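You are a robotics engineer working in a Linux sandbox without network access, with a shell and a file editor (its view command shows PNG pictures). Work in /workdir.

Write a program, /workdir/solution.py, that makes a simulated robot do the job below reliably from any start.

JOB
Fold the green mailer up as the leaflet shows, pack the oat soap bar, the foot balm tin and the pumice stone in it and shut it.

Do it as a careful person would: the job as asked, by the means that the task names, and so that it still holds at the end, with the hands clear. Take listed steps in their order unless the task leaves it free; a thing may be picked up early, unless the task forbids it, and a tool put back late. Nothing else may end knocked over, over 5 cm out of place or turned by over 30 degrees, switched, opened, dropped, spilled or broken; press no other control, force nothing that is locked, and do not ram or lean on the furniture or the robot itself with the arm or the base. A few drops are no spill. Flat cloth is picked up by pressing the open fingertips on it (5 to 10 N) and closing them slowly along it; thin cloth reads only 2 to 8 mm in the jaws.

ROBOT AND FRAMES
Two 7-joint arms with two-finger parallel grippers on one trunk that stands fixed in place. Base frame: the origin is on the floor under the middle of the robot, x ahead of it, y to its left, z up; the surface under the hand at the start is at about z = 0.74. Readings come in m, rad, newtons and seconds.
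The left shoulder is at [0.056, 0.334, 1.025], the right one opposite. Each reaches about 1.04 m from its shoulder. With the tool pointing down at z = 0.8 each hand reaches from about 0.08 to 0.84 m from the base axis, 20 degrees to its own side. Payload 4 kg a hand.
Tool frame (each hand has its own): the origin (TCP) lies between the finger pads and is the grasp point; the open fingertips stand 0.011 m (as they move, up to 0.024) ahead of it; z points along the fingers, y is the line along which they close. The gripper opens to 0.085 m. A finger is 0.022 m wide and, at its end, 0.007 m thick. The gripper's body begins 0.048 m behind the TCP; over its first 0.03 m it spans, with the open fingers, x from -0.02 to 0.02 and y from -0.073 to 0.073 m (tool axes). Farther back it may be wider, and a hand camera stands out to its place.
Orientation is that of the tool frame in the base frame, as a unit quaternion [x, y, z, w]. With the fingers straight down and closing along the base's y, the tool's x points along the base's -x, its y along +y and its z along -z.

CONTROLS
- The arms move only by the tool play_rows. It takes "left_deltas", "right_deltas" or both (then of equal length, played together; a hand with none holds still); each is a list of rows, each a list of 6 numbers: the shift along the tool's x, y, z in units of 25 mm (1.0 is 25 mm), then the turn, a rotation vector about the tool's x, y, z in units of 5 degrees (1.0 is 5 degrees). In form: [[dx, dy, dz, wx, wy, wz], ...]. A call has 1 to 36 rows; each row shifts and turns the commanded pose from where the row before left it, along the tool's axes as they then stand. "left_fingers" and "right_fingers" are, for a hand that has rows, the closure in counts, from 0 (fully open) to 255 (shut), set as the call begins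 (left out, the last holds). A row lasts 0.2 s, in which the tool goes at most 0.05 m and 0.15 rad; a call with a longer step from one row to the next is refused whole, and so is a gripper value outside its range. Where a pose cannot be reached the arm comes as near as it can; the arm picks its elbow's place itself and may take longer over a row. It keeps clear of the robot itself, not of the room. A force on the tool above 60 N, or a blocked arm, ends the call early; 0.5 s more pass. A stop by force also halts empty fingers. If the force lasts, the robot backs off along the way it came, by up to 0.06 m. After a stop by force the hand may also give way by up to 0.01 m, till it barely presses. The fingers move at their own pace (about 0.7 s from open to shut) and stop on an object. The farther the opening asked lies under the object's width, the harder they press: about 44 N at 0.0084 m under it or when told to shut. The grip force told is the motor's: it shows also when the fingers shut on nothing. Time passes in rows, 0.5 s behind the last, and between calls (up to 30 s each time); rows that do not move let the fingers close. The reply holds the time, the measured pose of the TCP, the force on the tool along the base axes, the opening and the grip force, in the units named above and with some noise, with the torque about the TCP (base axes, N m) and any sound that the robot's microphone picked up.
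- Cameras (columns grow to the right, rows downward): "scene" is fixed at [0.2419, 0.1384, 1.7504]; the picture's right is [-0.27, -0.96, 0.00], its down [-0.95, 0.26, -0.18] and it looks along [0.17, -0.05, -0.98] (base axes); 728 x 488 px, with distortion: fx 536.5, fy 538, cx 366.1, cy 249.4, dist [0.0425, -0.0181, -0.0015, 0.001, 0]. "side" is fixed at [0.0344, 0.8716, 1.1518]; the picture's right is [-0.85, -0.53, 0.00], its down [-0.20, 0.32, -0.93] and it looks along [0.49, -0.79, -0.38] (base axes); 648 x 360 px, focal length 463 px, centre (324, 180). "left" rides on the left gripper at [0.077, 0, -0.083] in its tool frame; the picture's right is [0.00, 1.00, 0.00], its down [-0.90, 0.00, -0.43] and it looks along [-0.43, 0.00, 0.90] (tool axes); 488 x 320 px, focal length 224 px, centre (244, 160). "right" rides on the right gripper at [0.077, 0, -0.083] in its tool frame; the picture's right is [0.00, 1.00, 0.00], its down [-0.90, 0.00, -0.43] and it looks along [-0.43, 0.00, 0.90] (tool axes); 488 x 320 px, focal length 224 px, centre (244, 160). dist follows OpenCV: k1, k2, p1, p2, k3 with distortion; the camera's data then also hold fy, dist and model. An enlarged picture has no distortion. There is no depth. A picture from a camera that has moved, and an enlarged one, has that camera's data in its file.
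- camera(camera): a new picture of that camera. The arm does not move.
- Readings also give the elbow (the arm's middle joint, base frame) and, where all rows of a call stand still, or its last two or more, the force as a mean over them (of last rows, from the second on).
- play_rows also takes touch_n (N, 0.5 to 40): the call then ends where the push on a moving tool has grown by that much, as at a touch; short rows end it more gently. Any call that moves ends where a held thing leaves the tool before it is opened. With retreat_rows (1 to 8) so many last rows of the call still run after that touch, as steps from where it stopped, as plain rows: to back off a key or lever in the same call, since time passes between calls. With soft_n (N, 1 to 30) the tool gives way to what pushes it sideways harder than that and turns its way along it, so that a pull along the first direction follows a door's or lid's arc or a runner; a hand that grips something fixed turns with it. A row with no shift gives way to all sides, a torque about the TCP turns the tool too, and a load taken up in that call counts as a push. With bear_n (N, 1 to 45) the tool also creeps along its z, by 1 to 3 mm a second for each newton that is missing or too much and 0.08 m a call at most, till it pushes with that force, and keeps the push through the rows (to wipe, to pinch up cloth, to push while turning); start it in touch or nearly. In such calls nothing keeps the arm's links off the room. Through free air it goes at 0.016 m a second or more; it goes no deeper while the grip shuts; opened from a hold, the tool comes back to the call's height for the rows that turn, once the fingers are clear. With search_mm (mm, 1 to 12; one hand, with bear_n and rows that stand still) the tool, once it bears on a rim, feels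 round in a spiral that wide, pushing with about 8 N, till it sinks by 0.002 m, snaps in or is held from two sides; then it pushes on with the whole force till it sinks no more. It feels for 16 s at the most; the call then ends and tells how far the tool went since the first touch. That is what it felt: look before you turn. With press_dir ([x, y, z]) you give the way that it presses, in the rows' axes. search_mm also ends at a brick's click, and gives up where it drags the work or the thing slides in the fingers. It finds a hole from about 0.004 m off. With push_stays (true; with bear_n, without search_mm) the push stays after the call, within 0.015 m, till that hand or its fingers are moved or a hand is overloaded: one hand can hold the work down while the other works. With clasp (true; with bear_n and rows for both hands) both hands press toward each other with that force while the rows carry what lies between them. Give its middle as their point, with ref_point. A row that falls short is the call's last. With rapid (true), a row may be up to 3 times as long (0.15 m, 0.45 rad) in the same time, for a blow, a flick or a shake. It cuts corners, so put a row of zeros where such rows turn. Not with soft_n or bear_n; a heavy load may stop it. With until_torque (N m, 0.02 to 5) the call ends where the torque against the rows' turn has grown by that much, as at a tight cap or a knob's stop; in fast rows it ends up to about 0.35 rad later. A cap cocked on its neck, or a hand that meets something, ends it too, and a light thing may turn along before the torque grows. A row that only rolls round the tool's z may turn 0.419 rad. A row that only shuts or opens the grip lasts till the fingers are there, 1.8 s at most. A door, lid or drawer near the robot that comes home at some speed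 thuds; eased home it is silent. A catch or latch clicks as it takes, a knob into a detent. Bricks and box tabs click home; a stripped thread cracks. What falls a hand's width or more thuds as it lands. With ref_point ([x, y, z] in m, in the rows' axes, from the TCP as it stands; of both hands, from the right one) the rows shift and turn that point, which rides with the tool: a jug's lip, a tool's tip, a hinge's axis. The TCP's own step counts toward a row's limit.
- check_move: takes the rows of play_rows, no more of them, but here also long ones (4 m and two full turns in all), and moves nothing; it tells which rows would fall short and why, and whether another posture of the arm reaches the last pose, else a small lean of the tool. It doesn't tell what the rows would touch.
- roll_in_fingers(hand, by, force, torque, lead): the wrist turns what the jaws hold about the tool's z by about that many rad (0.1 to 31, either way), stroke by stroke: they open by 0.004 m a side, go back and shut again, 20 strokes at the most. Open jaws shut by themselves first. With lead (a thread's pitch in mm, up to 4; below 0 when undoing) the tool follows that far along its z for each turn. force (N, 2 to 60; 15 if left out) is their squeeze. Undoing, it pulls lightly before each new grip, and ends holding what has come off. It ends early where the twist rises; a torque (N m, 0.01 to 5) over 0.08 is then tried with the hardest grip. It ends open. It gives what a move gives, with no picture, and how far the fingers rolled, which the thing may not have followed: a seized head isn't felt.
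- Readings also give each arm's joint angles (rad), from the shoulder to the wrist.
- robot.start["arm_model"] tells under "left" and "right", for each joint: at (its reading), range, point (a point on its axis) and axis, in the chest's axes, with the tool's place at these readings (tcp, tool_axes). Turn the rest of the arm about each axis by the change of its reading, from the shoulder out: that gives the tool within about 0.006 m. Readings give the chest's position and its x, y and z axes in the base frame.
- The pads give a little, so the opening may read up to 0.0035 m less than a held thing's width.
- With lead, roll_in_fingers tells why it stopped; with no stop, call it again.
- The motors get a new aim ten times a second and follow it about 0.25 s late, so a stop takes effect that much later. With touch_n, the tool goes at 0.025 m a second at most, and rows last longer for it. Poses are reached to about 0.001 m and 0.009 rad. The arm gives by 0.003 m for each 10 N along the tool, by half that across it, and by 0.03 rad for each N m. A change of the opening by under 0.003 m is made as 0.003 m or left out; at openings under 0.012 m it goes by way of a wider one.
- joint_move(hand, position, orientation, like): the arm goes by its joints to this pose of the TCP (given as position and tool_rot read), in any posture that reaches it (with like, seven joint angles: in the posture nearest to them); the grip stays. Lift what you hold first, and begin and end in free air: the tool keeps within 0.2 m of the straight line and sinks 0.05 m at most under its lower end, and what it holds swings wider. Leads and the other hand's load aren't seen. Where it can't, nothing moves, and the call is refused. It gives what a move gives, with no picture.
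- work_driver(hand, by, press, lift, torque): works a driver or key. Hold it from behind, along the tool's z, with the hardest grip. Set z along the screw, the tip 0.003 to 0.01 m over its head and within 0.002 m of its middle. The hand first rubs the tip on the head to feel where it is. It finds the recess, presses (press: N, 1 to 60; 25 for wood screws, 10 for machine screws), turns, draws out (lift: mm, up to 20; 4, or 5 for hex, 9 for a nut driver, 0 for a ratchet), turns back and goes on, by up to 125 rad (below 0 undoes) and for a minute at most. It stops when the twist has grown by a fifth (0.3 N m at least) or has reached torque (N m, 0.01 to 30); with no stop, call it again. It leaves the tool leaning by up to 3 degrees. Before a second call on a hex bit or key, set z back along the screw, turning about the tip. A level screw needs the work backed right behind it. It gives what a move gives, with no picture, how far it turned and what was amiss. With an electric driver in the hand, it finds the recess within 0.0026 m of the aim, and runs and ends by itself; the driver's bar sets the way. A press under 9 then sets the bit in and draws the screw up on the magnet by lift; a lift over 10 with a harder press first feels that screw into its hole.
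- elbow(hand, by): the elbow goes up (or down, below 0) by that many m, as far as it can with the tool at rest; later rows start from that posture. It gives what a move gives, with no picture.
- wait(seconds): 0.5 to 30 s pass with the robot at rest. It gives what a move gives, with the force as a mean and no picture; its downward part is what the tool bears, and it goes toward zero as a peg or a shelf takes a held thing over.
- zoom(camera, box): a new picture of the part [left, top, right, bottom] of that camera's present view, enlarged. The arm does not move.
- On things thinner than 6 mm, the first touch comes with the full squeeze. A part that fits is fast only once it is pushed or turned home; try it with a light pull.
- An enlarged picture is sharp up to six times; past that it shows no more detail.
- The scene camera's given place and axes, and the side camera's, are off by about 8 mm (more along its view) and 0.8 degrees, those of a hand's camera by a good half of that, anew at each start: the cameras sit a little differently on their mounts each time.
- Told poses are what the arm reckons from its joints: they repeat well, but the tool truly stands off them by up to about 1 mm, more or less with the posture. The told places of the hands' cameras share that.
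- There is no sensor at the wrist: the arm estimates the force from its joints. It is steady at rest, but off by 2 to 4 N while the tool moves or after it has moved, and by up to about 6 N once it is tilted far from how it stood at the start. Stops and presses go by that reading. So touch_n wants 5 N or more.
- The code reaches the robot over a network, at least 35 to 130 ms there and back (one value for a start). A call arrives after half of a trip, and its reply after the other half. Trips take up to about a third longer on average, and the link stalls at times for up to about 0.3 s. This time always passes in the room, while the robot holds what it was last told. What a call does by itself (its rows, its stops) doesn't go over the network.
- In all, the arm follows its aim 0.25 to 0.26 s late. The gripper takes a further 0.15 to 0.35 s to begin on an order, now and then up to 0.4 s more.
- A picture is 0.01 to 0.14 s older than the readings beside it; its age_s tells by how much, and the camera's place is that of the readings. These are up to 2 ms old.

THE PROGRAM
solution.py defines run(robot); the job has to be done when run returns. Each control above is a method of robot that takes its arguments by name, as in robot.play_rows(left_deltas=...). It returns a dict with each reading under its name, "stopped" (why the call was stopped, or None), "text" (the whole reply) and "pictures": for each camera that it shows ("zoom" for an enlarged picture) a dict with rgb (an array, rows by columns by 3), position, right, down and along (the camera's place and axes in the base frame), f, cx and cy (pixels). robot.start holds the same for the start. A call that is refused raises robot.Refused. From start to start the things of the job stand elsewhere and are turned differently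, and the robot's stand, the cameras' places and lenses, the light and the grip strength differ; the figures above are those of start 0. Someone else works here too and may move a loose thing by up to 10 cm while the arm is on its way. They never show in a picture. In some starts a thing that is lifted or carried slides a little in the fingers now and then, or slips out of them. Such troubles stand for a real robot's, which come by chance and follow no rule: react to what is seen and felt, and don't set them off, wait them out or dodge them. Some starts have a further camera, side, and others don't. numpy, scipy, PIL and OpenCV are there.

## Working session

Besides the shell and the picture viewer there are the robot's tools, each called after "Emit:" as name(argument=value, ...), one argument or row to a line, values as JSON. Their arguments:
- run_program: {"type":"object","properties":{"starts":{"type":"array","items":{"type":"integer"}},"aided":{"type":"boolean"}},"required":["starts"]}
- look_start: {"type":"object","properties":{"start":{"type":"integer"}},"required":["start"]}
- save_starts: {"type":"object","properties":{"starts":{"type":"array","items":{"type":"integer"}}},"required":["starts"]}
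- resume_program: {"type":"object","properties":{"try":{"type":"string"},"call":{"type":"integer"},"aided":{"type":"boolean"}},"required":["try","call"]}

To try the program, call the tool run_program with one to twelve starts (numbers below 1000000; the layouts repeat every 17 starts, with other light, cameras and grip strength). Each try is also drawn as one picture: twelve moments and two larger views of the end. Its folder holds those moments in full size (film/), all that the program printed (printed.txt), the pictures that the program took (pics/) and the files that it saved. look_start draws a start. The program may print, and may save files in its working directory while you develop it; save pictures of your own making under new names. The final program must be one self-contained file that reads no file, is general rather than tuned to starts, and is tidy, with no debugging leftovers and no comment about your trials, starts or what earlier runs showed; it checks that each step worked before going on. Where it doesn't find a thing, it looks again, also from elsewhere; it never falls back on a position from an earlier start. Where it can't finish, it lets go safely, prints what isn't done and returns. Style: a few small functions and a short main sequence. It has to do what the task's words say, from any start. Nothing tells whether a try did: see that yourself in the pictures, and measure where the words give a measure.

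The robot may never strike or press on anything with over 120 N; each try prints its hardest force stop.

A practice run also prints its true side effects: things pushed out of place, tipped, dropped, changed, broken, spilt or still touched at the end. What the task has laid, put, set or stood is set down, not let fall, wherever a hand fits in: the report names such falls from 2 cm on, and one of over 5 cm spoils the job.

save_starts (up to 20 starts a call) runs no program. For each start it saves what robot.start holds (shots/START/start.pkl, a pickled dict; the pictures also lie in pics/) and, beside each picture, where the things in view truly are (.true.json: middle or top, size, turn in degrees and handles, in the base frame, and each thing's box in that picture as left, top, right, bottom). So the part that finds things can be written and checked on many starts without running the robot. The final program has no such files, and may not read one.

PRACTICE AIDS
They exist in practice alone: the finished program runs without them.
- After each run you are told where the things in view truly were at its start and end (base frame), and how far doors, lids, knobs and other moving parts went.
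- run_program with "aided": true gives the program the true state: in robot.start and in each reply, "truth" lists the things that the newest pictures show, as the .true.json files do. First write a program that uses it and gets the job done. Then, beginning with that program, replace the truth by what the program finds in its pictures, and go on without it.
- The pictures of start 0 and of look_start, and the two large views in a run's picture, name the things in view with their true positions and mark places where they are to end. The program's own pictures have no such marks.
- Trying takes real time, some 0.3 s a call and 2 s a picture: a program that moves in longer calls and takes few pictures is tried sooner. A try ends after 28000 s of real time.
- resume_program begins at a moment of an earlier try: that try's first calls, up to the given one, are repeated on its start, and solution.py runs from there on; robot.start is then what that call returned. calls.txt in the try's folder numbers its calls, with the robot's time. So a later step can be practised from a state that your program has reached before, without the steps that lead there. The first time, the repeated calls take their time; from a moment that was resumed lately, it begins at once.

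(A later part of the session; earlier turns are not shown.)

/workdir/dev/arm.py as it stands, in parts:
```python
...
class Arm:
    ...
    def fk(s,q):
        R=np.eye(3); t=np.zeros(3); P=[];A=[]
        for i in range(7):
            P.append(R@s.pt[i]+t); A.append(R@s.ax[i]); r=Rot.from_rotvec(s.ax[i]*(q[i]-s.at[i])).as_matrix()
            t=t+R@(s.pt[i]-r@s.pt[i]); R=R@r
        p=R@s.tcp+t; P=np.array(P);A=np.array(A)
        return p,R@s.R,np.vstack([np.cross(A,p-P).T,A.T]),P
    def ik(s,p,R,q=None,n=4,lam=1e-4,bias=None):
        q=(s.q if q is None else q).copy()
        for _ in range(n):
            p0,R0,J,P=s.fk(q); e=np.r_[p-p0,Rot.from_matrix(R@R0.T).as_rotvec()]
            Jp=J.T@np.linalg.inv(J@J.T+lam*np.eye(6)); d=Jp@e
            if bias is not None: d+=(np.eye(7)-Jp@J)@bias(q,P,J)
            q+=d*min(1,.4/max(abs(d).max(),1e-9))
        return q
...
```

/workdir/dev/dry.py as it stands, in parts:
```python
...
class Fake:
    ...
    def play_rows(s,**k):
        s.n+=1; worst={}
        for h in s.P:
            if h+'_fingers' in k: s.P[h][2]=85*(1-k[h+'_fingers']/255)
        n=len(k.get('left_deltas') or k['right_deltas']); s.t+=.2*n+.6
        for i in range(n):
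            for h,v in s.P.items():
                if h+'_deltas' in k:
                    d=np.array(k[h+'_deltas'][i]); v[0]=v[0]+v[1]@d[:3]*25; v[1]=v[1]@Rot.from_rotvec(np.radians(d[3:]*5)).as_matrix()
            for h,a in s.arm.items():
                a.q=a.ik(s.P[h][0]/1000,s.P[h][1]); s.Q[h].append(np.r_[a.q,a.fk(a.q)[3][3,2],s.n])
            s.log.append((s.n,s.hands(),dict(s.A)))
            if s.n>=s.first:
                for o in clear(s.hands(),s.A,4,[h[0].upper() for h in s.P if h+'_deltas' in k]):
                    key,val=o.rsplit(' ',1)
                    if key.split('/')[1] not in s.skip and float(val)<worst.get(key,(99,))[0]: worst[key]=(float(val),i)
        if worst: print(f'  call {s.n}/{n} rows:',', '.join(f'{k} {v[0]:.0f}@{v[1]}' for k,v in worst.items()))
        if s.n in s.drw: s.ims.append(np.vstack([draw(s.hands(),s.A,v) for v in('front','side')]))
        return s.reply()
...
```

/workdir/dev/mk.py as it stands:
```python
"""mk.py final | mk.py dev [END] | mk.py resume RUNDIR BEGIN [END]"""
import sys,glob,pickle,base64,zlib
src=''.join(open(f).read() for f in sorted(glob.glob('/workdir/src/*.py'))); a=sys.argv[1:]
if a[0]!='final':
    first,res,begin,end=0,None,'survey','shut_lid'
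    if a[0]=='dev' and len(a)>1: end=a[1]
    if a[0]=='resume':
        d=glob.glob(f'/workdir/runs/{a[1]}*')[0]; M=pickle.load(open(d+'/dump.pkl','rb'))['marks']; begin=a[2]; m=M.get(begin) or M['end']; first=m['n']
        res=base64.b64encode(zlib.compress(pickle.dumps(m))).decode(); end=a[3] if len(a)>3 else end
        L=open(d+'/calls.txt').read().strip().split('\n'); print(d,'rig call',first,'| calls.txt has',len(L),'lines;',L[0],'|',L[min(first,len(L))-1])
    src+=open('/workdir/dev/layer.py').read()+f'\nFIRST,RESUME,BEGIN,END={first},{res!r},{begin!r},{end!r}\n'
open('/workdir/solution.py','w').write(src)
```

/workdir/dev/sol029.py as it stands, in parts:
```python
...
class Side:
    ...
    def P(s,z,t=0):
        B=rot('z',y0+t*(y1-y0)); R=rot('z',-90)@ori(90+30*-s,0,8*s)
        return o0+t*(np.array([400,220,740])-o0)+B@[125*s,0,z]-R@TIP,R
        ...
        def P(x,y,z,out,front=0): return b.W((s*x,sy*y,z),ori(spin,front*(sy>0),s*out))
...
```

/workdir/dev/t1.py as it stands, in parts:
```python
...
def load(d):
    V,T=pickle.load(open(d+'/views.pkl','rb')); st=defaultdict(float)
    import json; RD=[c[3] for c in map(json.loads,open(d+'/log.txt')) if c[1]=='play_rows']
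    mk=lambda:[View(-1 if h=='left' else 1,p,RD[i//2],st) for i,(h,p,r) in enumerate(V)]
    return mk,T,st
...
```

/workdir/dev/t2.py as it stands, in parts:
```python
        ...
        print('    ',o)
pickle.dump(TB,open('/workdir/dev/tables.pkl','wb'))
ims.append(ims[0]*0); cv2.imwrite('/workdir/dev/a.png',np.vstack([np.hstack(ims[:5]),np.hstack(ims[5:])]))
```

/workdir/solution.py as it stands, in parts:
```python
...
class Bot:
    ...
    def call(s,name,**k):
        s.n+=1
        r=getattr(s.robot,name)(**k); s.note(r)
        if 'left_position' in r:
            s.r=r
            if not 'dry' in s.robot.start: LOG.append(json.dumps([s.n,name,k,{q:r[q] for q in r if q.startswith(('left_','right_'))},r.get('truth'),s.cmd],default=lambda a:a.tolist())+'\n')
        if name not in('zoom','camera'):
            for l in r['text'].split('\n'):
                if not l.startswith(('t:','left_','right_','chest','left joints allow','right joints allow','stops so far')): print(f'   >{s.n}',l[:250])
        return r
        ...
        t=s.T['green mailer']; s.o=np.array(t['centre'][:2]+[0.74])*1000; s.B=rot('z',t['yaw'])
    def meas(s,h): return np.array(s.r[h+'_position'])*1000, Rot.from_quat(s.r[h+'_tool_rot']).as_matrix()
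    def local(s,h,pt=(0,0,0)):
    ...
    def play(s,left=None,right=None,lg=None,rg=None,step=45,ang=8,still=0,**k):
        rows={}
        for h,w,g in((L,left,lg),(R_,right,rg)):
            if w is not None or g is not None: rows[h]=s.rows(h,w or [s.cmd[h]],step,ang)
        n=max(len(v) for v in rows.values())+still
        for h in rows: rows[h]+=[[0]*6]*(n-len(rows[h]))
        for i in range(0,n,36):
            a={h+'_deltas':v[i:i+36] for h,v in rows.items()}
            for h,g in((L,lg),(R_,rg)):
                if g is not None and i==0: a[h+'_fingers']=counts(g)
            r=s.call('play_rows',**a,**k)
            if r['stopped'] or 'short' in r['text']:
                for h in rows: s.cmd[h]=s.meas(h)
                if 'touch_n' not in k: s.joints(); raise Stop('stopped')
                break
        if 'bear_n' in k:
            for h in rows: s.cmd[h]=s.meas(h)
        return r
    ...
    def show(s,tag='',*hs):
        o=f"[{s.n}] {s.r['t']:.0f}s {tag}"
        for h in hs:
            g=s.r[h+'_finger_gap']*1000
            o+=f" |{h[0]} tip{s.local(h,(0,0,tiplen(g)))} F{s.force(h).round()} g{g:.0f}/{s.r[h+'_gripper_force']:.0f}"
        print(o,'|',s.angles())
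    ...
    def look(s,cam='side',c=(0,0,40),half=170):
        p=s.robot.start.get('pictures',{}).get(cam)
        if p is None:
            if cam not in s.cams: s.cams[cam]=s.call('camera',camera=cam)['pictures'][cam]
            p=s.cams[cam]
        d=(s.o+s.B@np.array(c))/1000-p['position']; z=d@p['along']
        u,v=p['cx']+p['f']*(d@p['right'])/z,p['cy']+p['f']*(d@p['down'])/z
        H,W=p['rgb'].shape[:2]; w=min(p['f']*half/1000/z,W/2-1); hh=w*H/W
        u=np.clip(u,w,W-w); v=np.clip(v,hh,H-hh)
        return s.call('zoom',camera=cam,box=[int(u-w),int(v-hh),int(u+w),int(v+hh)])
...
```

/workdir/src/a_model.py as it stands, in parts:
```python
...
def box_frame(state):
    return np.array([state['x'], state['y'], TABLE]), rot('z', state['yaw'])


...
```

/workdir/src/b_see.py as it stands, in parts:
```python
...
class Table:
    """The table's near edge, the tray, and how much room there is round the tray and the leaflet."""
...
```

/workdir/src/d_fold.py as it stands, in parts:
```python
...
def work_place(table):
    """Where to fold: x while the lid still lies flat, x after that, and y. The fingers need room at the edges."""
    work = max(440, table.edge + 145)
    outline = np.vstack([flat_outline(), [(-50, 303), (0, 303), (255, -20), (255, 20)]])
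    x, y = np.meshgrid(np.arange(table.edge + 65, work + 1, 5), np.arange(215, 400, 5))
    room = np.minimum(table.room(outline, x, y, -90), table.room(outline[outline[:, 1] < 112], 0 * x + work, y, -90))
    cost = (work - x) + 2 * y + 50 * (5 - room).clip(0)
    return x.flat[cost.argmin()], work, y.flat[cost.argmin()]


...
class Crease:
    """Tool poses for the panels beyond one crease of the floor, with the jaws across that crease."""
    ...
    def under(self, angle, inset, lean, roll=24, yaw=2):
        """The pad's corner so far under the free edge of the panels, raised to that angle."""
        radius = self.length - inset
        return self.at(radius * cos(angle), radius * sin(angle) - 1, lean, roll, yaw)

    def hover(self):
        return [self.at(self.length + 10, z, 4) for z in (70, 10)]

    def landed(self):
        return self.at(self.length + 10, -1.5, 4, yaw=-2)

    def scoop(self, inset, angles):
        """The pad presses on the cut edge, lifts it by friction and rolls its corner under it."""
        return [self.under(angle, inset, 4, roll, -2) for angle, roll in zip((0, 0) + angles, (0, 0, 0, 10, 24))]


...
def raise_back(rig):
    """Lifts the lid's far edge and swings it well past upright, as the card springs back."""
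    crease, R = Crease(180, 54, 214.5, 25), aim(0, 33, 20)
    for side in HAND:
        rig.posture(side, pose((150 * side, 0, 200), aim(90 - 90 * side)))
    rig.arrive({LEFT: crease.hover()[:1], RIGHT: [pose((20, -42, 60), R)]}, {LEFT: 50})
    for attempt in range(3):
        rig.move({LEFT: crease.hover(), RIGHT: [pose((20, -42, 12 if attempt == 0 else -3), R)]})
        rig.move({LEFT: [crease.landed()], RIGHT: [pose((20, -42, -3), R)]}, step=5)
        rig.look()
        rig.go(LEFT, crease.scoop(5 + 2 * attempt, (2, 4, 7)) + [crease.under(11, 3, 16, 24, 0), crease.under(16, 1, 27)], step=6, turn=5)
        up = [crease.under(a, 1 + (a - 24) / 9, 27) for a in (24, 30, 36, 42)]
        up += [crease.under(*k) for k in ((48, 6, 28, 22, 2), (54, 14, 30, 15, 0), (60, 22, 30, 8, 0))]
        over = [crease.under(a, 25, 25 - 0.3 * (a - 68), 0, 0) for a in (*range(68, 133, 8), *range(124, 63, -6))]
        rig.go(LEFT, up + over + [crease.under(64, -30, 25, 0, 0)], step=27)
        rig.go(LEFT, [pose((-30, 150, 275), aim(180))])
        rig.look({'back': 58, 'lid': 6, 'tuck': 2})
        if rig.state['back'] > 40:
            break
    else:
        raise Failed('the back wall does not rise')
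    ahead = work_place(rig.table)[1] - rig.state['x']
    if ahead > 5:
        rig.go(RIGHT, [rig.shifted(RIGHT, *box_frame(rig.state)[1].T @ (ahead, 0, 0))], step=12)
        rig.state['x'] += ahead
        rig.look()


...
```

```bash
cd /workdir && cat > dev/dry2.py <<'EOF'
"""kinematic dry run of the final-style program: dry2.py layout..."""
import sys,types,pickle,glob,numpy as np; sys.path.insert(0,'/workdir/dev')
from arm import Arm,Rot
from collections import defaultdict
np.set_printoptions(precision=2,suppress=True,linewidth=200)
src=''.join(open(f).read() for f in sorted(glob.glob('/workdir/src/*.py')))
m=types.ModuleType('m'); exec(compile(src,'/workdir/solution.py','exec'),m.__dict__)
TB=pickle.load(open('/workdir/dev/tables.pkl','rb'))
class Fake:
    class Refused(Exception): pass
    def __init__(s):
        D=np.diag([-1.,1,-1]); s.P={'left':[np.array([513,360,1030.]),D.copy(),85],'right':[np.array([531,-113,1013.]),D.copy(),85]}
        s.arm={h:Arm(h) for h in s.P}; s.Q={h:[] for h in s.P}; s.t=0; s.n=0; s.step=''; s.start=s.reply(); s.pics=0
    def reply(s):
        r={'text':'t: click','stopped':None,'t':s.t,'pictures':{}}
        for h,(p,R,g) in s.P.items(): r.update({h+'_position':p/1000,h+'_tool_rot':Rot.from_matrix(R).as_quat(),h+'_finger_gap':max(g,2)/1000,h+'_force':[0,0,0],h+'_gripper_force':20})
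        return r
    def play_rows(s,**k):
        s.n+=1
        for h in s.P:
            if h+'_fingers' in k: s.P[h][2]=85*(1-k[h+'_fingers']/255); assert 0<=k[h+'_fingers']<=255
        n=len(k.get('left_deltas') or k['right_deltas']); s.t+=.2*n+.6; assert 0<n<=36
        for i in range(n):
            for h,v in s.P.items():
                if h+'_deltas' in k:
                    assert len(k[h+'_deltas'])==n
                    d=np.array(k[h+'_deltas'][i]); assert np.linalg.norm(d[:3])<=2 and np.linalg.norm(d[3:])*5<=8.59,(s.step,d)
                    v[0]=v[0]+v[1]@d[:3]*25; v[1]=v[1]@Rot.from_rotvec(np.radians(d[3:]*5)).as_matrix()
                    a=s.arm[h]; a.q=a.ik(v[0]/1000,v[1]); e=np.linalg.norm(a.fk(a.q)[0]*1000-v[0])
                    bad=[f'j{j+1}={a.q[j]:.2f}' for j in range(7) if not a.rng[j,0]+.04<a.q[j]<a.rng[j,1]-.04]+[f'err{e:.0f}']*int(e>1)
                    if bad: s.Q[h].append((s.step,s.n,bad))
        return s.reply()
    def joint_move(s,hand,position,orientation,like):
        s.n+=1; s.t+=3; s.P[hand][0]=np.array(position)*1000; s.P[hand][1]=Rot.from_quat(orientation).as_matrix(); a=s.arm[hand]; a.q=a.ik(s.P[hand][0]/1000,s.P[hand][1],np.array(like),30); return s.reply()
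    def __getattr__(s,n): return lambda **k:s.reply()
def views(self,sides=m.HAND): self.robot.pics+=len(sides); return []
def look(self,expected=None,sides=m.HAND): self.state.update(expected or {}); return views(self,sides)
m.Rig.views,m.Rig.look=views,look
m.holds=lambda *a:True; m.in_box=lambda *a:(50,0) if 'soap' in a[1] else (-50,0)
for L in map(int,sys.argv[1:]):
    tb,st=TB[L] if isinstance(TB[L][0],dict) and 'edge' in TB[L][0] else TB[L][::-1]
    table=m.Table.__new__(m.Table); table.__dict__.update(tb)
    m.find_blank=lambda *a:{k:st[k] for k in('x','y','yaw')}; m.fit=lambda v,s,*a:(s,1); T=m.Table; m.Table=lambda *a:table
    m.find_thing=lambda name,*a:np.r_[table.tray+{'p':(-40,-60),'o':(60,0),'f':(0,60)}[name[0]],{'p':30,'o':110,'f':0}[name[0]]]
    f=Fake(); rig=m.Rig(f); print('layout',L,'edge',table.edge,'tray',table.tray,'blank',[round(st[k]) for k in('x','y','yaw')],'work',m.work_place(table))
    _np=m.next_place
    def nxt(*a): r=_np(*a); print('   ->',np.round(r),end=''); return r
    m.next_place=nxt
    for step in m.STEPS: f.step=step.__name__; step(rig)
    m.Table=T; m.next_place=_np
    print(f'\n   t={f.t:.0f} calls={f.n} pics={f.pics}')
    for h,Q in f.Q.items():
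        d=defaultdict(dict)
        for stp,n,bad in Q:
            for b in bad: d[stp][b[:3]]=b+f'@{n}'
        if d: print('  ',h,{k:' '.join(v.values()) for k,v in d.items()})
EOF
python3 -c "
import pickle;T=pickle.load(open('dev/tables.pkl','rb'));print(type(T),list(T)[:9] if isinstance(T,dict) else len(T)); v=list(T.values())[0]; print([type(x) for x in v],[list(x)[:6] for x in v])"; python3 dev/dry2.py 1 2 3 4 5 9 10 12 13
```

```text
<class 'dict'> [1, 10, 12, 13, 2, 3, 4, 5, 9]
[<class 'dict'>, <class 'dict'>] [['edge', 'tray', 'to_tray', 'clearance'], [(-1, 0), (-1, 1), (-1, 2), (-1, 3), (-1, 4), (-1, 5)]]
layout 1 edge 224.0 tray [412. -32.] blank [368, 275, -120] work (np.float64(429.0), 440, np.int64(310))
   -> [439. 320. -94.]   -> [429. 310. -90.]
   t=327 calls=166 pics=78
   left {'raise_back': 'j6=2.32@22 err2@20 j4=-1.21@22 j7=3.01@20', 'raise_front': 'j4=-2.06@25 j6=2.47@25', 'fold_right_ears': 'j4=-2.16@29 j6=2.51@29', 'fold_left_ears': 'j4=-1.98@43 j6=2.45@43 j7=3.49@43', 'stand_walls': 'j4=-2.23@49 j6=2.40@49 j7=3.38@49', 'roll_left_wall': 'j4=-2.37@66 j6=2.30@66 j7=4.78@66', 'finish_box': 'j4=-2.29@92 j6=2.35@92 j7=4.58@92', 'hold_lid': 'j4=-1.67@95 j6=2.73@95 j7=3.03@94', 'fold_wings': 'j4=-1.54@148 j6=2.79@148 j7=3.03@147', 'shut_lid': 'j4=-1.68@166 j6=3.29@166 j7=4.17@166'}
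   right {'fold_right_ears': 'err16@34', 'roll_right_wall': 'j5=3.04@74', 'finish_box': 'j5=3.05@89', 'pack': 'j5=3.03@122'}
layout 2 edge 224.0 tray [ 436. -132.] blank [328, 174, -98] work (np.float64(404.0), 440, np.int64(215))
   -> [404. 215. -90.]
   t=321 calls=163 pics=76
   left {'raise_back': 'j6=2.04@19', 'shut_lid': 'j2=2.16@159'}
layout 3 edge 372.0 tray [ 612. -188.] blank [559, 157, -29] work (np.float64(517.0), np.float64(517.0), np.int64(215))
   -> [517. 215. -55.]   -> [517. 215. -81.]   -> [517. 215. -90.]
   t=329 calls=168 pics=78
   left {'raise_back': 'j4=-0.72@25 err2@25 j6=2.04@25', 'raise_front': 'j4=-1.91@27', 'fold_right_ears': 'j4=-2.05@31', 'fold_left_ears': 'j4=-1.91@45 j7=3.02@45', 'stand_walls': 'j4=-2.09@51', 'roll_left_wall': 'j4=-2.15@68 j7=4.37@68', 'finish_box': 'j4=-2.06@94 j7=4.11@94', 'hold_lid': 'j4=-1.39@97 j7=3.11@95 j6=2.00@97', 'fold_wings': 'j4=-1.23@150 j6=2.12@150', 'shut_lid': 'j4=-1.47@168 j6=2.13@168 j7=4.10@168'}
   right {'roll_right_wall': 'j5=3.06@84', 'finish_box': 'j5=3.07@91', 'pack': 'j5=3.03@124'}
layout 4 edge 276.0 tray [444. -48.] blank [497, 215, -51] work (np.float64(436.0), 440, np.int64(300))
   -> [436. 300. -77.]   -> [436. 300. -90.]
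   t=326 calls=165 pics=76
   left {'raise_back': 'j4=0.03@19 j6=2.01@22 err9@20', 'shut_lid': 'j2=2.18@165'}
layout 5 edge 220.0 tray [ 392. -224.] blank [367, 101, -68] work (np.float64(440.0), 440, np.int64(215))
   -> [440. 215. -90.]
   t=322 calls=162 pics=74
   left {'raise_back': 'j4=-1.13@19 j6=2.32@19 err14@17 j7=3.02@17', 'raise_front': 'j4=-2.16@21 j6=2.45@21', 'fold_right_ears': 'j4=-2.29@25 j6=2.57@25', 'fold_left_ears': 'j4=-2.14@39 j6=2.46@39 j7=3.39@39', 'stand_walls': 'j4=-2.33@45 j6=2.40@45 j7=3.16@45', 'roll_left_wall': 'j4=-2.39@62 j6=2.25@62 j7=4.49@62', 'finish_box': 'j4=-2.29@88 j6=2.28@88 j7=4.57@88', 'hold_lid': 'j4=-1.67@91 j6=2.70@91 j7=3.04@90', 'fold_wings': 'j4=-1.54@144 j6=2.77@144 j7=3.02@144', 'shut_lid': 'j4=-1.68@162 j6=3.34@162 j7=4.34@162'}
   right {'fold_right_ears': 'err4@30'}
layout 9 edge 228.0 tray [ 468. -116.] blank [390, 303, -108] work (np.float64(353.0), 440, np.int64(250))
   -> [353. 250. -90.]
   t=323 calls=163 pics=76
   left {'raise_back': 'j6=2.04@18', 'shut_lid': 'j2=2.17@160'}
layout 10 edge 324.0 tray [ 524. -132.] blank [489, 268, -62] work (np.float64(469.0), np.float64(469.0), np.int64(215))
   -> [469. 215. -88.]
   t=321 calls=162 pics=74
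   left {'raise_back': 'j4=-0.03@17 err1@17 j6=2.04@19', 'shut_lid': 'j2=2.20@162'}
layout 12 edge 276.0 tray [ 452. -180.] blank [434, 225, -168] work (np.float64(406.0), 440, np.int64(215))
   -> [ 406.  215. -142.]   -> [ 396.  225. -116.]   -> [396. 215. -90.]   -> [406. 215. -90.]
   t=334 calls=172 pics=82
   left {'raise_back': 'j6=2.04@28', 'shut_lid': 'j2=2.16@168'}
layout 13 edge 320.0 tray [524. -92.] blank [480, 254, -138] work (np.float64(465.0), np.float64(465.0), np.int64(240))
   -> [ 465.  240. -112.]   -> [465. 240. -90.]
   t=324 calls=165 pics=76
   left {'raise_back': 'err6@20 j6=2.05@22 j4=0.04@20', 'shut_lid': 'j2=2.16@165'}
```

```bash
cd /workdir && cat > dev/reach.py <<'EOF'
import sys,glob,types,numpy as np; sys.path.insert(0,'/workdir/dev')
from arm import Arm
src=''.join(open(f).read() for f in sorted(glob.glob('/workdir/src/*.py'))); exec(src)
a=Arm('left'); p,R,J,P=a.fk(a.at); np.set_printoptions(precision=1,suppress=True,linewidth=200)
print((P*1000)); print('wrist in tool',R.T@(P[5]-p)*1000, R.T@(P[6]-p)*1000)
W=R.T@(P[5]-p)*1000; S=P[1]*1000
q=a.at.copy()
for j4 in 0.03,.3,.5: q[3]=j4; print(j4,np.linalg.norm(a.fk(q)[3][5]*1000-S))
c=Crease(180,54,214.5,25)
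way=c.hover()+[c.landed()]+c.scoop(5,(2,4,7))[-2:]+[c.under(11,3,16,24,0),c.under(16,1,27)]+[c.under(a,1+(a-24)/9,27) for a in (24,30,36,42)]+[c.under(*k) for k in ((48,6,28,22,2),(54,14,30,15,0),(60,22,30,8,0))]+[c.under(a,25,25-.3*(a-68),0,0) for a in(68,76,100,132)]+[c.under(64,-30,25,0,0)]
for x,y in (400,220),(400,310),(420,215),(437,215),(437,300):
    o,B=box_frame(dict(x=x,y=y,yaw=-90)); print(x,y,np.array([np.linalg.norm(o+B@(p+R@W)-S) for p,R in way]).round())
EOF
python3 dev/reach.py; python3 - <<'EOF'
import pickle,glob,json
for i in range(17):
    s=pickle.load(open(f'/workdir/shots/{i}/start.pkl','rb')); print(i,s['chest position'],end='; ')
EOF
```

```text
[[  59.8  329.9  896.5]
 [  56.1  333.8 1024.9]
 [ 147.1  429.7 1188.7]
 [ 240.2  516.4 1356.3]
 [ 420.3  411.7 1346.4]
 [ 512.9  360.7 1339.4]
 [ 512.8  360.6 1171.9]]
wrist in tool [  -0.1    0.2 -309.5] [  -0.   -0. -142.]
0.03 735.0702946167196
0.3 726.3524998420983
0.5 711.5442766088178
400 220 [636. 628. 627. 609. 610. 667. 715. 708. 699. 690. 679. 671. 673. 660. 624. 593. 491. 345. 673.]
400 310 [631. 623. 622. 613. 625. 681. 728. 721. 713. 703. 692. 683. 679. 662. 619. 588. 485. 336. 668.]
420 215 [656. 648. 648. 630. 630. 687. 735. 727. 719. 709. 698. 690. 692. 680. 644. 612. 509. 363. 692.]
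437 215 [673. 665. 665. 647. 647. 704. 752. 744. 736. 726. 714. 707. 709. 696. 660. 628. 524. 377. 708.]
437 300 [668. 660. 659. 649. 659. 715. 762. 755. 747. 737. 726. 717. 714. 697. 654. 622. 518. 367. 703.]
0 [-0.0002, -0.0001, 1.0249]; 1 [-0.0001, 0.0002, 1.0247]; 2 [-0.0001, 0.0001, 1.0248]; 3 [-0.0, -0.0001, 1.0246]; 4 [0.0, 0.0002, 1.0247]; 5 [-0.0, -0.0, 1.0247]; 6 [0.0001, 0.0001, 1.025]; 7 [0.0001, -0.0001, 1.0248]; 8 [-0.0, 0.0, 1.0246]; 9 [0.0001, -0.0001, 1.0248]; 10 [-0.0, 0.0001, 1.0248]; 11 [0.0001, -0.0, 1.0249]; 12 [-0.0001, 0.0001, 1.0248]; 13 [-0.0001, 0.0001, 1.0248]; 14 [-0.0001, 0.0002, 1.0249]; 15 [-0.0001, 0.0001, 1.0248]; 16 [-0.0, 0.0001, 1.025]; 
```

```bash
cd /workdir && python3 - <<'EOF'
import re
p='src/d_fold.py'; s=open(p).read()
s=s.replace("""    x, y = np.meshgrid(np.arange(table.edge + 65, work + 1, 5), np.arange(215, 400, 5))""","""    x, y = np.meshgrid(np.arange(table.edge + 60, max(410, table.edge + 61), 5), np.arange(215, 400, 5))""")
s=s.replace("""[crease.under(11, 3, 16, 24, 0), crease.under(16, 1, 27)], step=6, turn=5)
        up = [crease.under(a, 1 + (a - 24) / 9, 27) for a in (24, 30, 36, 42)]
        up += [crease.under(*k) for k in ((48, 6, 28, 22, 2), (54, 14, 30, 15, 0), (60, 22, 30, 8, 0))]""","""[crease.under(11, 3, 14, 24, 0), crease.under(16, 2, 21)], step=6, turn=5)
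        up = [crease.under(a, a / 12, 18 + a / 5) for a in (24, 30, 36, 42)]
        up += [crease.under(*k) for k in ((48, 6, 28, 22, 2), (54, 14, 30, 15, 0), (60, 22, 30, 8, 0))]""")
open(p,'w').write(s)
p='dev/dry2.py'; s=open(p).read()
s=s.replace("a.ik(v[0]/1000,v[1]);","a.ik(v[0]/1000,v[1],n=8);").replace("m.work_place(table))","np.array(m.work_place(table)))")
open(p,'w').write(s)
EOF
python3 dev/dry2.py 1 2 3 4 5 9 10 12 13
```

```text
layout 1 edge 224.0 tray [412. -32.] blank [368, 275, -120] work [409. 440. 315.]
   -> [409. 325. -94.]   -> [409. 315. -90.]
   t=327 calls=166 pics=78
   left {'raise_back': 'j6=2.09@22', 'roll_left_wall': 'j7=3.04@58', 'shut_lid': 'j2=2.22@163'}
   right {'roll_right_wall': 'j5=3.01@74', 'finish_box': 'j5=3.03@89', 'pack': 'j5=3.04@122'}
layout 2 edge 224.0 tray [ 436. -132.] blank [328, 174, -98] work [404. 440. 215.]
   -> [404. 215. -90.]
   t=321 calls=163 pics=76
   left {'raise_back': 'j6=2.04@19', 'shut_lid': 'j2=2.16@159'}
layout 3 edge 372.0 tray [ 612. -188.] blank [559, 157, -29] work [432. 517. 215.]
   -> [472. 215. -55.]   -> [432. 215. -81.]   -> [432. 215. -90.]
   t=334 calls=169 pics=80
   left {'raise_back': 'j6=2.09@25', 'shut_lid': 'j2=2.16@163'}
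   right {'roll_right_wall': 'j5=3.06@85', 'finish_box': 'j5=3.07@92', 'pack': 'j5=3.03@125'}
layout 4 edge 276.0 tray [444. -48.] blank [497, 215, -51] work [406. 440. 305.]
   -> [406. 305. -77.]   -> [406. 305. -90.]
   t=328 calls=166 pics=78
   left {'raise_back': 'j6=2.08@22', 'roll_left_wall': 'j7=3.02@58', 'shut_lid': 'j2=2.21@163'}
layout 5 edge 220.0 tray [ 392. -224.] blank [367, 101, -68] work [405. 440. 215.]
   -> [405. 215. -90.]
   t=323 calls=163 pics=76
   left {'raise_back': 'j6=2.04@19', 'shut_lid': 'j2=2.16@159'}
layout 9 edge 228.0 tray [ 468. -116.] blank [390, 303, -108] work [353. 440. 250.]
   -> [353. 250. -90.]
   t=323 calls=163 pics=76
   left {'raise_back': 'j6=2.04@18', 'shut_lid': 'j2=2.17@160'}
layout 10 edge 324.0 tray [ 524. -132.] blank [489, 268, -62] work [409. 469. 215.]
   -> [409. 215. -88.]
   t=323 calls=163 pics=76
   left {'raise_back': 'j6=2.04@19'}
layout 12 edge 276.0 tray [ 452. -180.] blank [434, 225, -168] work [406. 440. 215.]
   -> [ 406.  215. -142.]   -> [ 396.  225. -116.]   -> [396. 215. -90.]   -> [406. 215. -90.]
   t=334 calls=172 pics=82
   left {'raise_back': 'j6=2.04@28', 'shut_lid': 'j2=2.16@168'}
layout 13 edge 320.0 tray [524. -92.] blank [480, 254, -138] work [405. 465. 240.]
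   -> [ 405.  240. -112.]   -> [405. 240. -90.]
   t=328 calls=166 pics=78
   left {'raise_back': 'j6=2.05@22', 'shut_lid': 'j2=2.16@163'}
```

```bash
cd /workdir && python3 dev/mk.py dev && python3 -m pyflakes solution.py 2>/dev/null | head
```

```text
(no output)
```

Emit:
run_program(
  starts=[0,1,3,9,12],
  aided=true,
)

```text
start 0: the program ran to its end; ended at 174 s after 107 calls; force stops 0; side effects: gift mailer right front ear is still touched; gift mailer right back ear is still touched; gift mailer left side is still touched; gift mailer left inner is still touched; picture: runs/031_start0/film.png
truly, at the start (base frame, m): green mailer middle [0.405, 0.232, 0.741], turned -72.0 degrees; oat soap bar middle [0.469, -0.124, 0.755], turned 89.0 degrees; green mailer inside top [0.409, 0.233, 0.743], turned -72.0 degrees; foot balm tin middle [0.391, -0.122, 0.754], turned 89.0 degrees; pumice stone middle [0.313, -0.12, 0.755], turned 89.0 degrees; green mailer left lid wing middle [0.533, 0.376, 0.741], turned to 0.0 degrees (shut 90.0, open 0.0); green mailer left back ear middle [0.45, 0.361, 0.741], turned to 0.0 degrees (shut 90.0, open 0.0); green mailer lid middle [0.562, 0.282, 0.741], turned to -0.0 degrees (shut 90.0, open 0.0); gift tray middle [0.391, -0.122, 0.746], turned 89.0 degrees; green mailer back wall middle [0.485, 0.258, 0.741], turned to -0.0 degrees (shut 90.0, open 0.0); green mailer tuck flap middle [0.636, 0.306, 0.741], turned to -0.0 degrees (shut 90.0, open 0.0); green mailer left outer wall middle [0.37, 0.344, 0.741], turned to -0.0 degrees (shut 90.0, open 0.0); green mailer left wall top middle [0.36, 0.375, 0.741], turned to 0.0 degrees (shut 90.0, open 0.0); green mailer right inner wall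 middle [0.461, 0.059, 0.741], turned to 0.0 degrees (shut 90.0, open 0.0); green mailer left inner wall middle [0.35, 0.405, 0.741], turned to 0.0 degrees (shut 90.0, open 0.0); green mailer right lid wing middle [0.592, 0.189, 0.741], turned to 0.0 degrees (shut 90.0, open 0.0)
truly, at the end (base frame, m): green mailer middle [0.438, 0.227, 0.741], turned -87.0 degrees; oat soap bar middle [0.469, -0.124, 0.755], turned 89.0 degrees; green mailer inside top [0.442, 0.227, 0.743], turned -87.0 degrees; foot balm tin middle [0.391, -0.122, 0.754], turned 89.0 degrees; pumice stone middle [0.313, -0.12, 0.755], turned 89.0 degrees; green mailer left wall top middle [0.433, 0.312, 0.801], turned to 71.5 degrees (shut 90.0, open 0.0); green mailer left inner wall middle [0.433, 0.306, 0.773], turned to 102.4 degrees (shut 90.0, open 0.0); green mailer left outer wall middle [0.433, 0.315, 0.771], turned to 89.8 degrees (shut 90.0, open 0.0); green mailer right front ear middle [0.412, 0.14, 0.77], turned to 89.6 degrees (shut 90.0, open 0.0); green mailer left front ear middle [0.402, 0.31, 0.77], turned to 89.5 degrees (shut 90.0, open 0.0); green mailer right back ear middle [0.475, 0.144, 0.771], turned to 89.6 degrees (shut 90.0, open 0.0); green mailer right outer wall middle [0.445, 0.11, 0.742], turned to 0.4 degrees (shut 90.0, open 0.0); green mailer left back ear middle [0.465, 0.314, 0.771], turned to 89.5 degrees (shut 90.0, open 0.0); green mailer right wall top middle [0.447, 0.077, 0.742], turned to 0.1 degrees (shut 90.0, open 0.0); green mailer left lid wing middle [0.49, 0.328, 0.852], turned to 0.0 degrees (shut 90.0, open 0.0); green mailer front wall middle [0.383, 0.224, 0.77], turned to 88.0 degrees (shut 90.0, open 0.0)
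truly, parts that move: green mailer left lid wing turns from 90 (shut) to 0 (open) degrees: 0 at the start, 0 to 0 on the way, 0 at the end; green mailer left back ear turns from 90 (shut) to 0 (open) degrees: 0 at the start, 0 to 160 on the way, 89.5 at the end; green mailer lid turns from 90 (shut) to 0 (open) degrees: -0 at the start, -0 to 8 on the way, 4.5 at the end; green mailer back wall turns from 90 (shut) to 0 (open) degrees: -0 at the start, -0 to 86.1 on the way, 85.8 at the end; green mailer tuck flap turns from 90 (shut) to 0 (open) degrees: -0 at the start, -0 to 2.1 on the way, 1.4 at the end; green mailer left outer wall turns from 90 (shut) to 0 (open) degrees: -0 at the start, -0 to 90.4 on the way, 89.8 at the end; green mailer left wall top turns from 90 (shut) to 0 (open) degrees: 0 at the start, 0 to 98.6 on the way, 71.5 at the end; green mailer right inner wall turns from 90 (shut) to 0 (open) degrees: 0 at the start, 0 to 0 on the way, -0 at the end
FAILED in roll_left_wall at call 107: the tabs of the left wall do not click

start 1: the program ran to its end; ended at 126 s after 78 calls; force stops 0; side effects: gift mailer is still touched; picture: runs/031_start1/film.png
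truly, at the start (base frame, m): green mailer middle [0.368, 0.275, 0.741], turned -120.0 degrees; oat soap bar middle [0.339, -0.006, 0.755], turned -109.0 degrees; green mailer inside top [0.372, 0.273, 0.743], turned -120.0 degrees; foot balm tin middle [0.413, -0.032, 0.754], turned -109.0 degrees; pumice stone middle [0.486, -0.057, 0.755], turned -109.0 degrees; gift tray middle [0.413, -0.032, 0.746], turned -109.0 degrees; green mailer right lid wing middle [0.462, 0.108, 0.741], turned to 0.0 degrees (shut 90.0, open 0.0); green mailer right back ear middle [0.384, 0.14, 0.741], turned to 0.0 degrees (shut 90.0, open 0.0); green mailer right inner wall middle [0.277, 0.118, 0.741], turned to 0.0 degrees (shut 90.0, open 0.0); green mailer right wall top middle [0.293, 0.146, 0.741], turned to 0.0 degrees (shut 90.0, open 0.0); green mailer left outer wall middle [0.427, 0.377, 0.741], turned to -0.0 degrees (shut 90.0, open 0.0); green mailer left back ear middle [0.493, 0.328, 0.741], turned to 0.0 degrees (shut 90.0, open 0.0); green mailer left wall top middle [0.443, 0.405, 0.741], turned to 0.0 degrees (shut 90.0, open 0.0); green mailer right outer wall middle [0.309, 0.174, 0.741], turned to -0.0 degrees (shut 90.0, open 0.0); green mailer left inner wall middle [0.459, 0.432, 0.741], turned to 0.0 degrees (shut 90.0, open 0.0); green mailer left front ear middle [0.352, 0.41, 0.741], turned to -0.0 degrees (shut 90.0, open 0.0)
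truly, at the end (base frame, m): green mailer middle [0.447, 0.322, 0.741], turned -87.0 degrees; oat soap bar middle [0.342, -0.006, 0.755], turned -110.0 degrees; green mailer inside top [0.451, 0.322, 0.743], turned -87.0 degrees; foot balm tin middle [0.415, -0.033, 0.754], turned -110.0 degrees; pumice stone middle [0.488, -0.059, 0.755], turned -110.0 degrees; green mailer back wall middle [0.519, 0.325, 0.764], turned to 51.4 degrees (shut 90.0, open 0.0); green mailer front wall middle [0.364, 0.317, 0.741], turned to 0.0 degrees (shut 90.0, open 0.0); green mailer right front ear middle [0.371, 0.209, 0.742], turned to 0.0 degrees (shut 90.0, open 0.0); green mailer left outer wall middle [0.441, 0.439, 0.742], turned to 0.1 degrees (shut 90.0, open 0.0); green mailer left back ear middle [0.513, 0.434, 0.763], turned to 0.0 degrees (shut 90.0, open 0.0); green mailer lid middle [0.568, 0.328, 0.829], turned to 1.9 degrees (shut 90.0, open 0.0); green mailer left wall top middle [0.44, 0.471, 0.742], turned to 0.2 degrees (shut 90.0, open 0.0); green mailer right back ear middle [0.524, 0.217, 0.763], turned to 0.0 degrees (shut 90.0, open 0.0); green mailer left front ear middle [0.36, 0.426, 0.742], turned to 0.0 degrees (shut 90.0, open 0.0); green mailer right outer wall middle [0.453, 0.204, 0.742], turned to 0.0 degrees (shut 90.0, open 0.0); green mailer left lid wing middle [0.564, 0.426, 0.829], turned to 0.0 degrees (shut 90.0, open 0.0)
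truly, parts that move: green mailer right lid wing turns from 90 (shut) to 0 (open) degrees: 0 at the start, 0 to 0 on the way, 0 at the end; green mailer right back ear turns from 90 (shut) to 0 (open) degrees: 0 at the start, 0 to 0 on the way, 0 at the end; green mailer right inner wall turns from 90 (shut) to 0 (open) degrees: 0 at the start, 0 to 0 on the way, -0 at the end; green mailer right wall top turns from 90 (shut) to 0 (open) degrees: 0 at the start, 0 to 0.2 on the way, 0.2 at the end; green mailer left outer wall turns from 90 (shut) to 0 (open) degrees: -0 at the start, -0 to 0.9 on the way, 0.1 at the end; green mailer left back ear turns from 90 (shut) to 0 (open) degrees: 0 at the start, 0 to 0 on the way, 0 at the end; green mailer left wall top turns from 90 (shut) to 0 (open) degrees: 0 at the start, 0 to 0.2 on the way, 0.2 at the end; green mailer right outer wall turns from 90 (shut) to 0 (open) degrees: -0 at the start, -0 to 0.9 on the way, 0 at the end
FAILED in raise_front at call 78: a pose is out of reach

start 3: the program ran to its end; ended at 190 s after 129 calls; force stops 0; side effects: gift mailer right front ear is still touched; gift mailer right back ear is still touched; picture: runs/031_start3/film.png
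truly, at the start (base frame, m): green mailer middle [0.559, 0.158, 0.741], turned -29.0 degrees; oat soap bar middle [0.543, -0.148, 0.755], turned -120.0 degrees; green mailer inside top [0.561, 0.161, 0.743], turned -29.0 degrees; foot balm tin middle [0.61, -0.187, 0.754], turned -120.0 degrees; pumice stone middle [0.678, -0.226, 0.755], turned -120.0 degrees; green mailer left outer wall middle [0.456, 0.215, 0.741], turned to -0.0 degrees (shut 90.0, open 0.0); green mailer front wall middle [0.519, 0.085, 0.741], turned to 0.0 degrees (shut 90.0, open 0.0); green mailer left front ear middle [0.425, 0.139, 0.741], turned to -0.0 degrees (shut 90.0, open 0.0); green mailer back wall middle [0.6, 0.231, 0.741], turned to -0.0 degrees (shut 90.0, open 0.0); green mailer left wall top middle [0.428, 0.23, 0.741], turned to -0.0 degrees (shut 90.0, open 0.0); green mailer left back ear middle [0.504, 0.282, 0.741], turned to 0.0 degrees (shut 90.0, open 0.0); green mailer left inner wall middle [0.4, 0.246, 0.741], turned to 0.0 degrees (shut 90.0, open 0.0); green mailer right outer wall middle [0.662, 0.101, 0.741], turned to -0.0 degrees (shut 90.0, open 0.0); green mailer right front ear middle [0.615, 0.034, 0.741], turned to -0.0 degrees (shut 90.0, open 0.0); green mailer right back ear middle [0.694, 0.176, 0.741], turned to 0.0 degrees (shut 90.0, open 0.0); green mailer lid middle [0.639, 0.302, 0.741], turned to -0.0 degrees (shut 90.0, open 0.0)
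truly, at the end (base frame, m): green mailer middle [0.515, 0.225, 0.742], turned -83.0 degrees; oat soap bar middle [0.543, -0.148, 0.755], turned -120.0 degrees; green mailer inside top [0.519, 0.226, 0.743], turned -83.0 degrees; foot balm tin middle [0.61, -0.187, 0.754], turned -120.0 degrees; pumice stone middle [0.678, -0.226, 0.755], turned -120.0 degrees; green mailer right front ear middle [0.495, 0.137, 0.769], turned to 89.8 degrees (shut 90.0, open 0.0); green mailer right back ear middle [0.556, 0.144, 0.77], turned to 89.9 degrees (shut 90.0, open 0.0); green mailer right outer wall middle [0.529, 0.108, 0.742], turned to 0.8 degrees (shut 90.0, open 0.0); green mailer right wall top middle [0.532, 0.076, 0.742], turned to 0.1 degrees (shut 90.0, open 0.0); green mailer right lid wing middle [0.578, 0.134, 0.852], turned to 0.0 degrees (shut 90.0, open 0.0); green mailer left inner wall middle [0.495, 0.4, 0.773], turned to 1.9 degrees (shut 90.0, open 0.0); green mailer front wall middle [0.461, 0.219, 0.77], turned to 89.8 degrees (shut 90.0, open 0.0); green mailer right inner wall middle [0.536, 0.045, 0.743], turned to -0.0 degrees (shut 90.0, open 0.0); green mailer back wall middle [0.57, 0.231, 0.771], turned to 88.2 degrees (shut 90.0, open 0.0); green mailer left wall top middle [0.498, 0.372, 0.758], turned to 10.9 degrees (shut 90.0, open 0.0); green mailer lid middle [0.567, 0.231, 0.852], turned to 5.9 degrees (shut 90.0, open 0.0)
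truly, parts that move: green mailer left outer wall turns from 90 (shut) to 0 (open) degrees: -0 at the start, -0 to 9.4 on the way, 9.4 at the end; green mailer front wall turns from 90 (shut) to 0 (open) degrees: 0 at the start, 0 to 92.5 on the way, 89.8 at the end; green mailer left front ear turns from 90 (shut) to 0 (open) degrees: -0 at the start, -0 to 161.3 on the way, 87.3 at the end; green mailer back wall turns from 90 (shut) to 0 (open) degrees: -0 at the start, -0 to 89.2 on the way, 88.2 at the end; green mailer left wall top turns from 90 (shut) to 0 (open) degrees: -0 at the start, -0 to 12.6 on the way, 10.9 at the end; green mailer left back ear turns from 90 (shut) to 0 (open) degrees: 0 at the start, 0 to 159.2 on the way, 85.6 at the end; green mailer left inner wall turns from 90 (shut) to 0 (open) degrees: 0 at the start, -1.4 to 8.9 on the way, 1.9 at the end; green mailer right outer wall turns from 90 (shut) to 0 (open) degrees: -0 at the start, -0 to 0.8 on the way, 0.8 at the end
FAILED in roll_left_wall at call 129: the left wall does not rise

start 9: the program ran to its end; ended at 161 s after 97 calls; force stops 0; side effects: gift mailer left front ear is still touched; gift mailer left back ear is still touched; picture: runs/031_start9/film.png
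truly, at the start (base frame, m): green mailer middle [0.391, 0.302, 0.741], turned -108.0 degrees; oat soap bar middle [0.518, -0.055, 0.755], turned 138.0 degrees; green mailer inside top [0.394, 0.301, 0.743], turned -108.0 degrees; foot balm tin middle [0.466, -0.113, 0.754], turned 138.0 degrees; pumice stone middle [0.414, -0.171, 0.755], turned 138.0 degrees; gift tray middle [0.466, -0.113, 0.746], turned 138.0 degrees; green mailer left back ear middle [0.502, 0.38, 0.741], turned to 0.0 degrees (shut 90.0, open 0.0); green mailer left lid wing middle [0.578, 0.344, 0.741], turned to 0.0 degrees (shut 90.0, open 0.0); green mailer back wall middle [0.47, 0.276, 0.741], turned to -0.0 degrees (shut 90.0, open 0.0); green mailer lid middle [0.547, 0.251, 0.741], turned to -0.0 degrees (shut 90.0, open 0.0); green mailer left outer wall middle [0.427, 0.414, 0.741], turned to -0.0 degrees (shut 90.0, open 0.0); green mailer left wall top middle [0.437, 0.445, 0.741], turned to 0.0 degrees (shut 90.0, open 0.0); green mailer left inner wall middle [0.447, 0.475, 0.741], turned to 0.0 degrees (shut 90.0, open 0.0); green mailer tuck flap middle [0.621, 0.227, 0.741], turned to -0.0 degrees (shut 90.0, open 0.0); green mailer left front ear middle [0.347, 0.431, 0.741], turned to -0.0 degrees (shut 90.0, open 0.0); green mailer right lid wing middle [0.517, 0.158, 0.741], turned to 0.0 degrees (shut 90.0, open 0.0)
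truly, at the end (base frame, m): green mailer middle [0.44, 0.264, 0.741], turned -84.0 degrees; oat soap bar middle [0.518, -0.055, 0.755], turned 138.0 degrees; green mailer inside top [0.444, 0.264, 0.743], turned -84.0 degrees; foot balm tin middle [0.466, -0.113, 0.754], turned 138.0 degrees; pumice stone middle [0.414, -0.171, 0.755], turned 138.0 degrees; green mailer left front ear middle [0.402, 0.345, 0.768], turned to 90.4 degrees (shut 90.0, open 0.0); green mailer left back ear middle [0.464, 0.354, 0.771], turned to 84.1 degrees (shut 90.0, open 0.0); green mailer left outer wall middle [0.429, 0.381, 0.742], turned to 0.5 degrees (shut 90.0, open 0.0); green mailer left lid wing middle [0.484, 0.367, 0.852], turned to 0.0 degrees (shut 90.0, open 0.0); green mailer left wall top middle [0.425, 0.413, 0.742], turned to 0.3 degrees (shut 90.0, open 0.0); green mailer right front ear middle [0.419, 0.173, 0.768], turned to 80.4 degrees (shut 90.0, open 0.0); green mailer left inner wall middle [0.422, 0.445, 0.743], turned to -0.0 degrees (shut 90.0, open 0.0); green mailer front wall middle [0.387, 0.259, 0.77], turned to 91.6 degrees (shut 90.0, open 0.0); green mailer back wall middle [0.496, 0.269, 0.771], turned to 85.5 degrees (shut 90.0, open 0.0); green mailer lid middle [0.493, 0.269, 0.852], turned to 10.1 degrees (shut 90.0, open 0.0); green mailer right lid wing middle [0.503, 0.171, 0.852], turned to 0.0 degrees (shut 90.0, open 0.0)
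truly, parts that move: green mailer left back ear turns from 90 (shut) to 0 (open) degrees: 0 at the start, 0 to 157.3 on the way, 84.1 at the end; green mailer left lid wing turns from 90 (shut) to 0 (open) degrees: 0 at the start, 0 to 0 on the way, 0 at the end; green mailer back wall turns from 90 (shut) to 0 (open) degrees: -0 at the start, -0 to 85.8 on the way, 85.5 at the end; green mailer lid turns from 90 (shut) to 0 (open) degrees: -0 at the start, -0 to 14.6 on the way, 10.1 at the end; green mailer left outer wall turns from 90 (shut) to 0 (open) degrees: -0 at the start, -0 to 0.6 on the way, 0.5 at the end; green mailer left wall top turns from 90 (shut) to 0 (open) degrees: 0 at the start, 0 to 0.3 on the way, 0.3 at the end; green mailer left inner wall turns from 90 (shut) to 0 (open) degrees: 0 at the start, 0 to 0 on the way, -0 at the end; green mailer tuck flap turns from 90 (shut) to 0 (open) degrees: -0 at the start, -0 to 2.2 on the way, 1.4 at the end
FAILED in stand_walls at call 97: a pose is out of reach

start 12: the program ran to its end; ended at 120 s after 83 calls; force stops 0; side effects: gift mailer is still touched; picture: runs/031_start12/film.png
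truly, at the start (base frame, m): green mailer middle [0.434, 0.226, 0.741], turned -168.0 degrees; oat soap bar middle [0.384, -0.143, 0.755], turned -115.0 degrees; green mailer inside top [0.435, 0.223, 0.743], turned -168.0 degrees; foot balm tin middle [0.455, -0.176, 0.754], turned -115.0 degrees; pumice stone middle [0.526, -0.209, 0.755], turned -115.0 degrees; green mailer left outer wall middle [0.549, 0.251, 0.741], turned to -0.0 degrees (shut 90.0, open 0.0); green mailer left front ear middle [0.523, 0.329, 0.741], turned to -0.0 degrees (shut 90.0, open 0.0); green mailer front wall middle [0.417, 0.307, 0.741], turned to 0.0 degrees (shut 90.0, open 0.0); green mailer left wall top middle [0.581, 0.258, 0.741], turned to 0.0 degrees (shut 90.0, open 0.0); green mailer left back ear middle [0.558, 0.17, 0.741], turned to 0.0 degrees (shut 90.0, open 0.0); green mailer back wall middle [0.452, 0.145, 0.741], turned to -0.0 degrees (shut 90.0, open 0.0); green mailer left inner wall middle [0.612, 0.265, 0.741], turned to 0.0 degrees (shut 90.0, open 0.0); gift tray middle [0.455, -0.176, 0.746], turned -115.0 degrees; green mailer right outer wall middle [0.319, 0.202, 0.741], turned to -0.0 degrees (shut 90.0, open 0.0); green mailer left lid wing middle [0.565, 0.086, 0.741], turned to 0.0 degrees (shut 90.0, open 0.0); green mailer lid middle [0.469, 0.066, 0.741], turned to -0.0 degrees (shut 90.0, open 0.0)
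truly, at the end (base frame, m): green mailer middle [0.452, 0.22, 0.741], turned -83.0 degrees; oat soap bar middle [0.384, -0.143, 0.755], turned -115.0 degrees; green mailer inside top [0.456, 0.221, 0.743], turned -83.0 degrees; foot balm tin middle [0.455, -0.176, 0.754], turned -115.0 degrees; pumice stone middle [0.526, -0.209, 0.755], turned -115.0 degrees; green mailer front wall middle [0.37, 0.211, 0.741], turned to 0.0 degrees (shut 90.0, open 0.0); green mailer back wall middle [0.524, 0.228, 0.764], turned to 51.0 degrees (shut 90.0, open 0.0); green mailer right front ear middle [0.384, 0.103, 0.742], turned to 0.0 degrees (shut 90.0, open 0.0); green mailer left outer wall middle [0.439, 0.337, 0.742], turned to 0.1 degrees (shut 90.0, open 0.0); green mailer left back ear middle [0.511, 0.336, 0.763], turned to 0.0 degrees (shut 90.0, open 0.0); green mailer lid middle [0.574, 0.234, 0.828], turned to 1.9 degrees (shut 90.0, open 0.0); green mailer right outer wall middle [0.466, 0.103, 0.742], turned to 0.0 degrees (shut 90.0, open 0.0); green mailer left wall top middle [0.435, 0.369, 0.742], turned to 0.2 degrees (shut 90.0, open 0.0); green mailer left front ear middle [0.359, 0.319, 0.742], turned to 0.1 degrees (shut 90.0, open 0.0); green mailer right back ear middle [0.536, 0.12, 0.763], turned to 0.0 degrees (shut 90.0, open 0.0); green mailer left lid wing middle [0.563, 0.332, 0.829], turned to 0.0 degrees (shut 90.0, open 0.0)
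truly, parts that move: green mailer left outer wall turns from 90 (shut) to 0 (open) degrees: -0 at the start, -0 to 0.4 on the way, 0.1 at the end; green mailer left front ear turns from 90 (shut) to 0 (open) degrees: -0 at the start, -0 to 0.1 on the way, 0.1 at the end; green mailer front wall turns from 90 (shut) to 0 (open) degrees: 0 at the start, 0 to 5.4 on the way, 0 at the end; green mailer left wall top turns from 90 (shut) to 0 (open) degrees: 0 at the start, 0 to 0.2 on the way, 0.2 at the end; green mailer left back ear turns from 90 (shut) to 0 (open) degrees: 0 at the start, 0 to 0 on the way, 0 at the end; green mailer back wall turns from 90 (shut) to 0 (open) degrees: -0 at the start, -0 to 77.8 on the way, 51 at the end; green mailer left inner wall turns from 90 (shut) to 0 (open) degrees: 0 at the start, 0 to 0 on the way, 0 at the end; green mailer right outer wall turns from 90 (shut) to 0 (open) degrees: -0 at the start, -0 to 0.4 on the way, 0 at the end
FAILED in raise_front at call 83: the front wall does not rise
```

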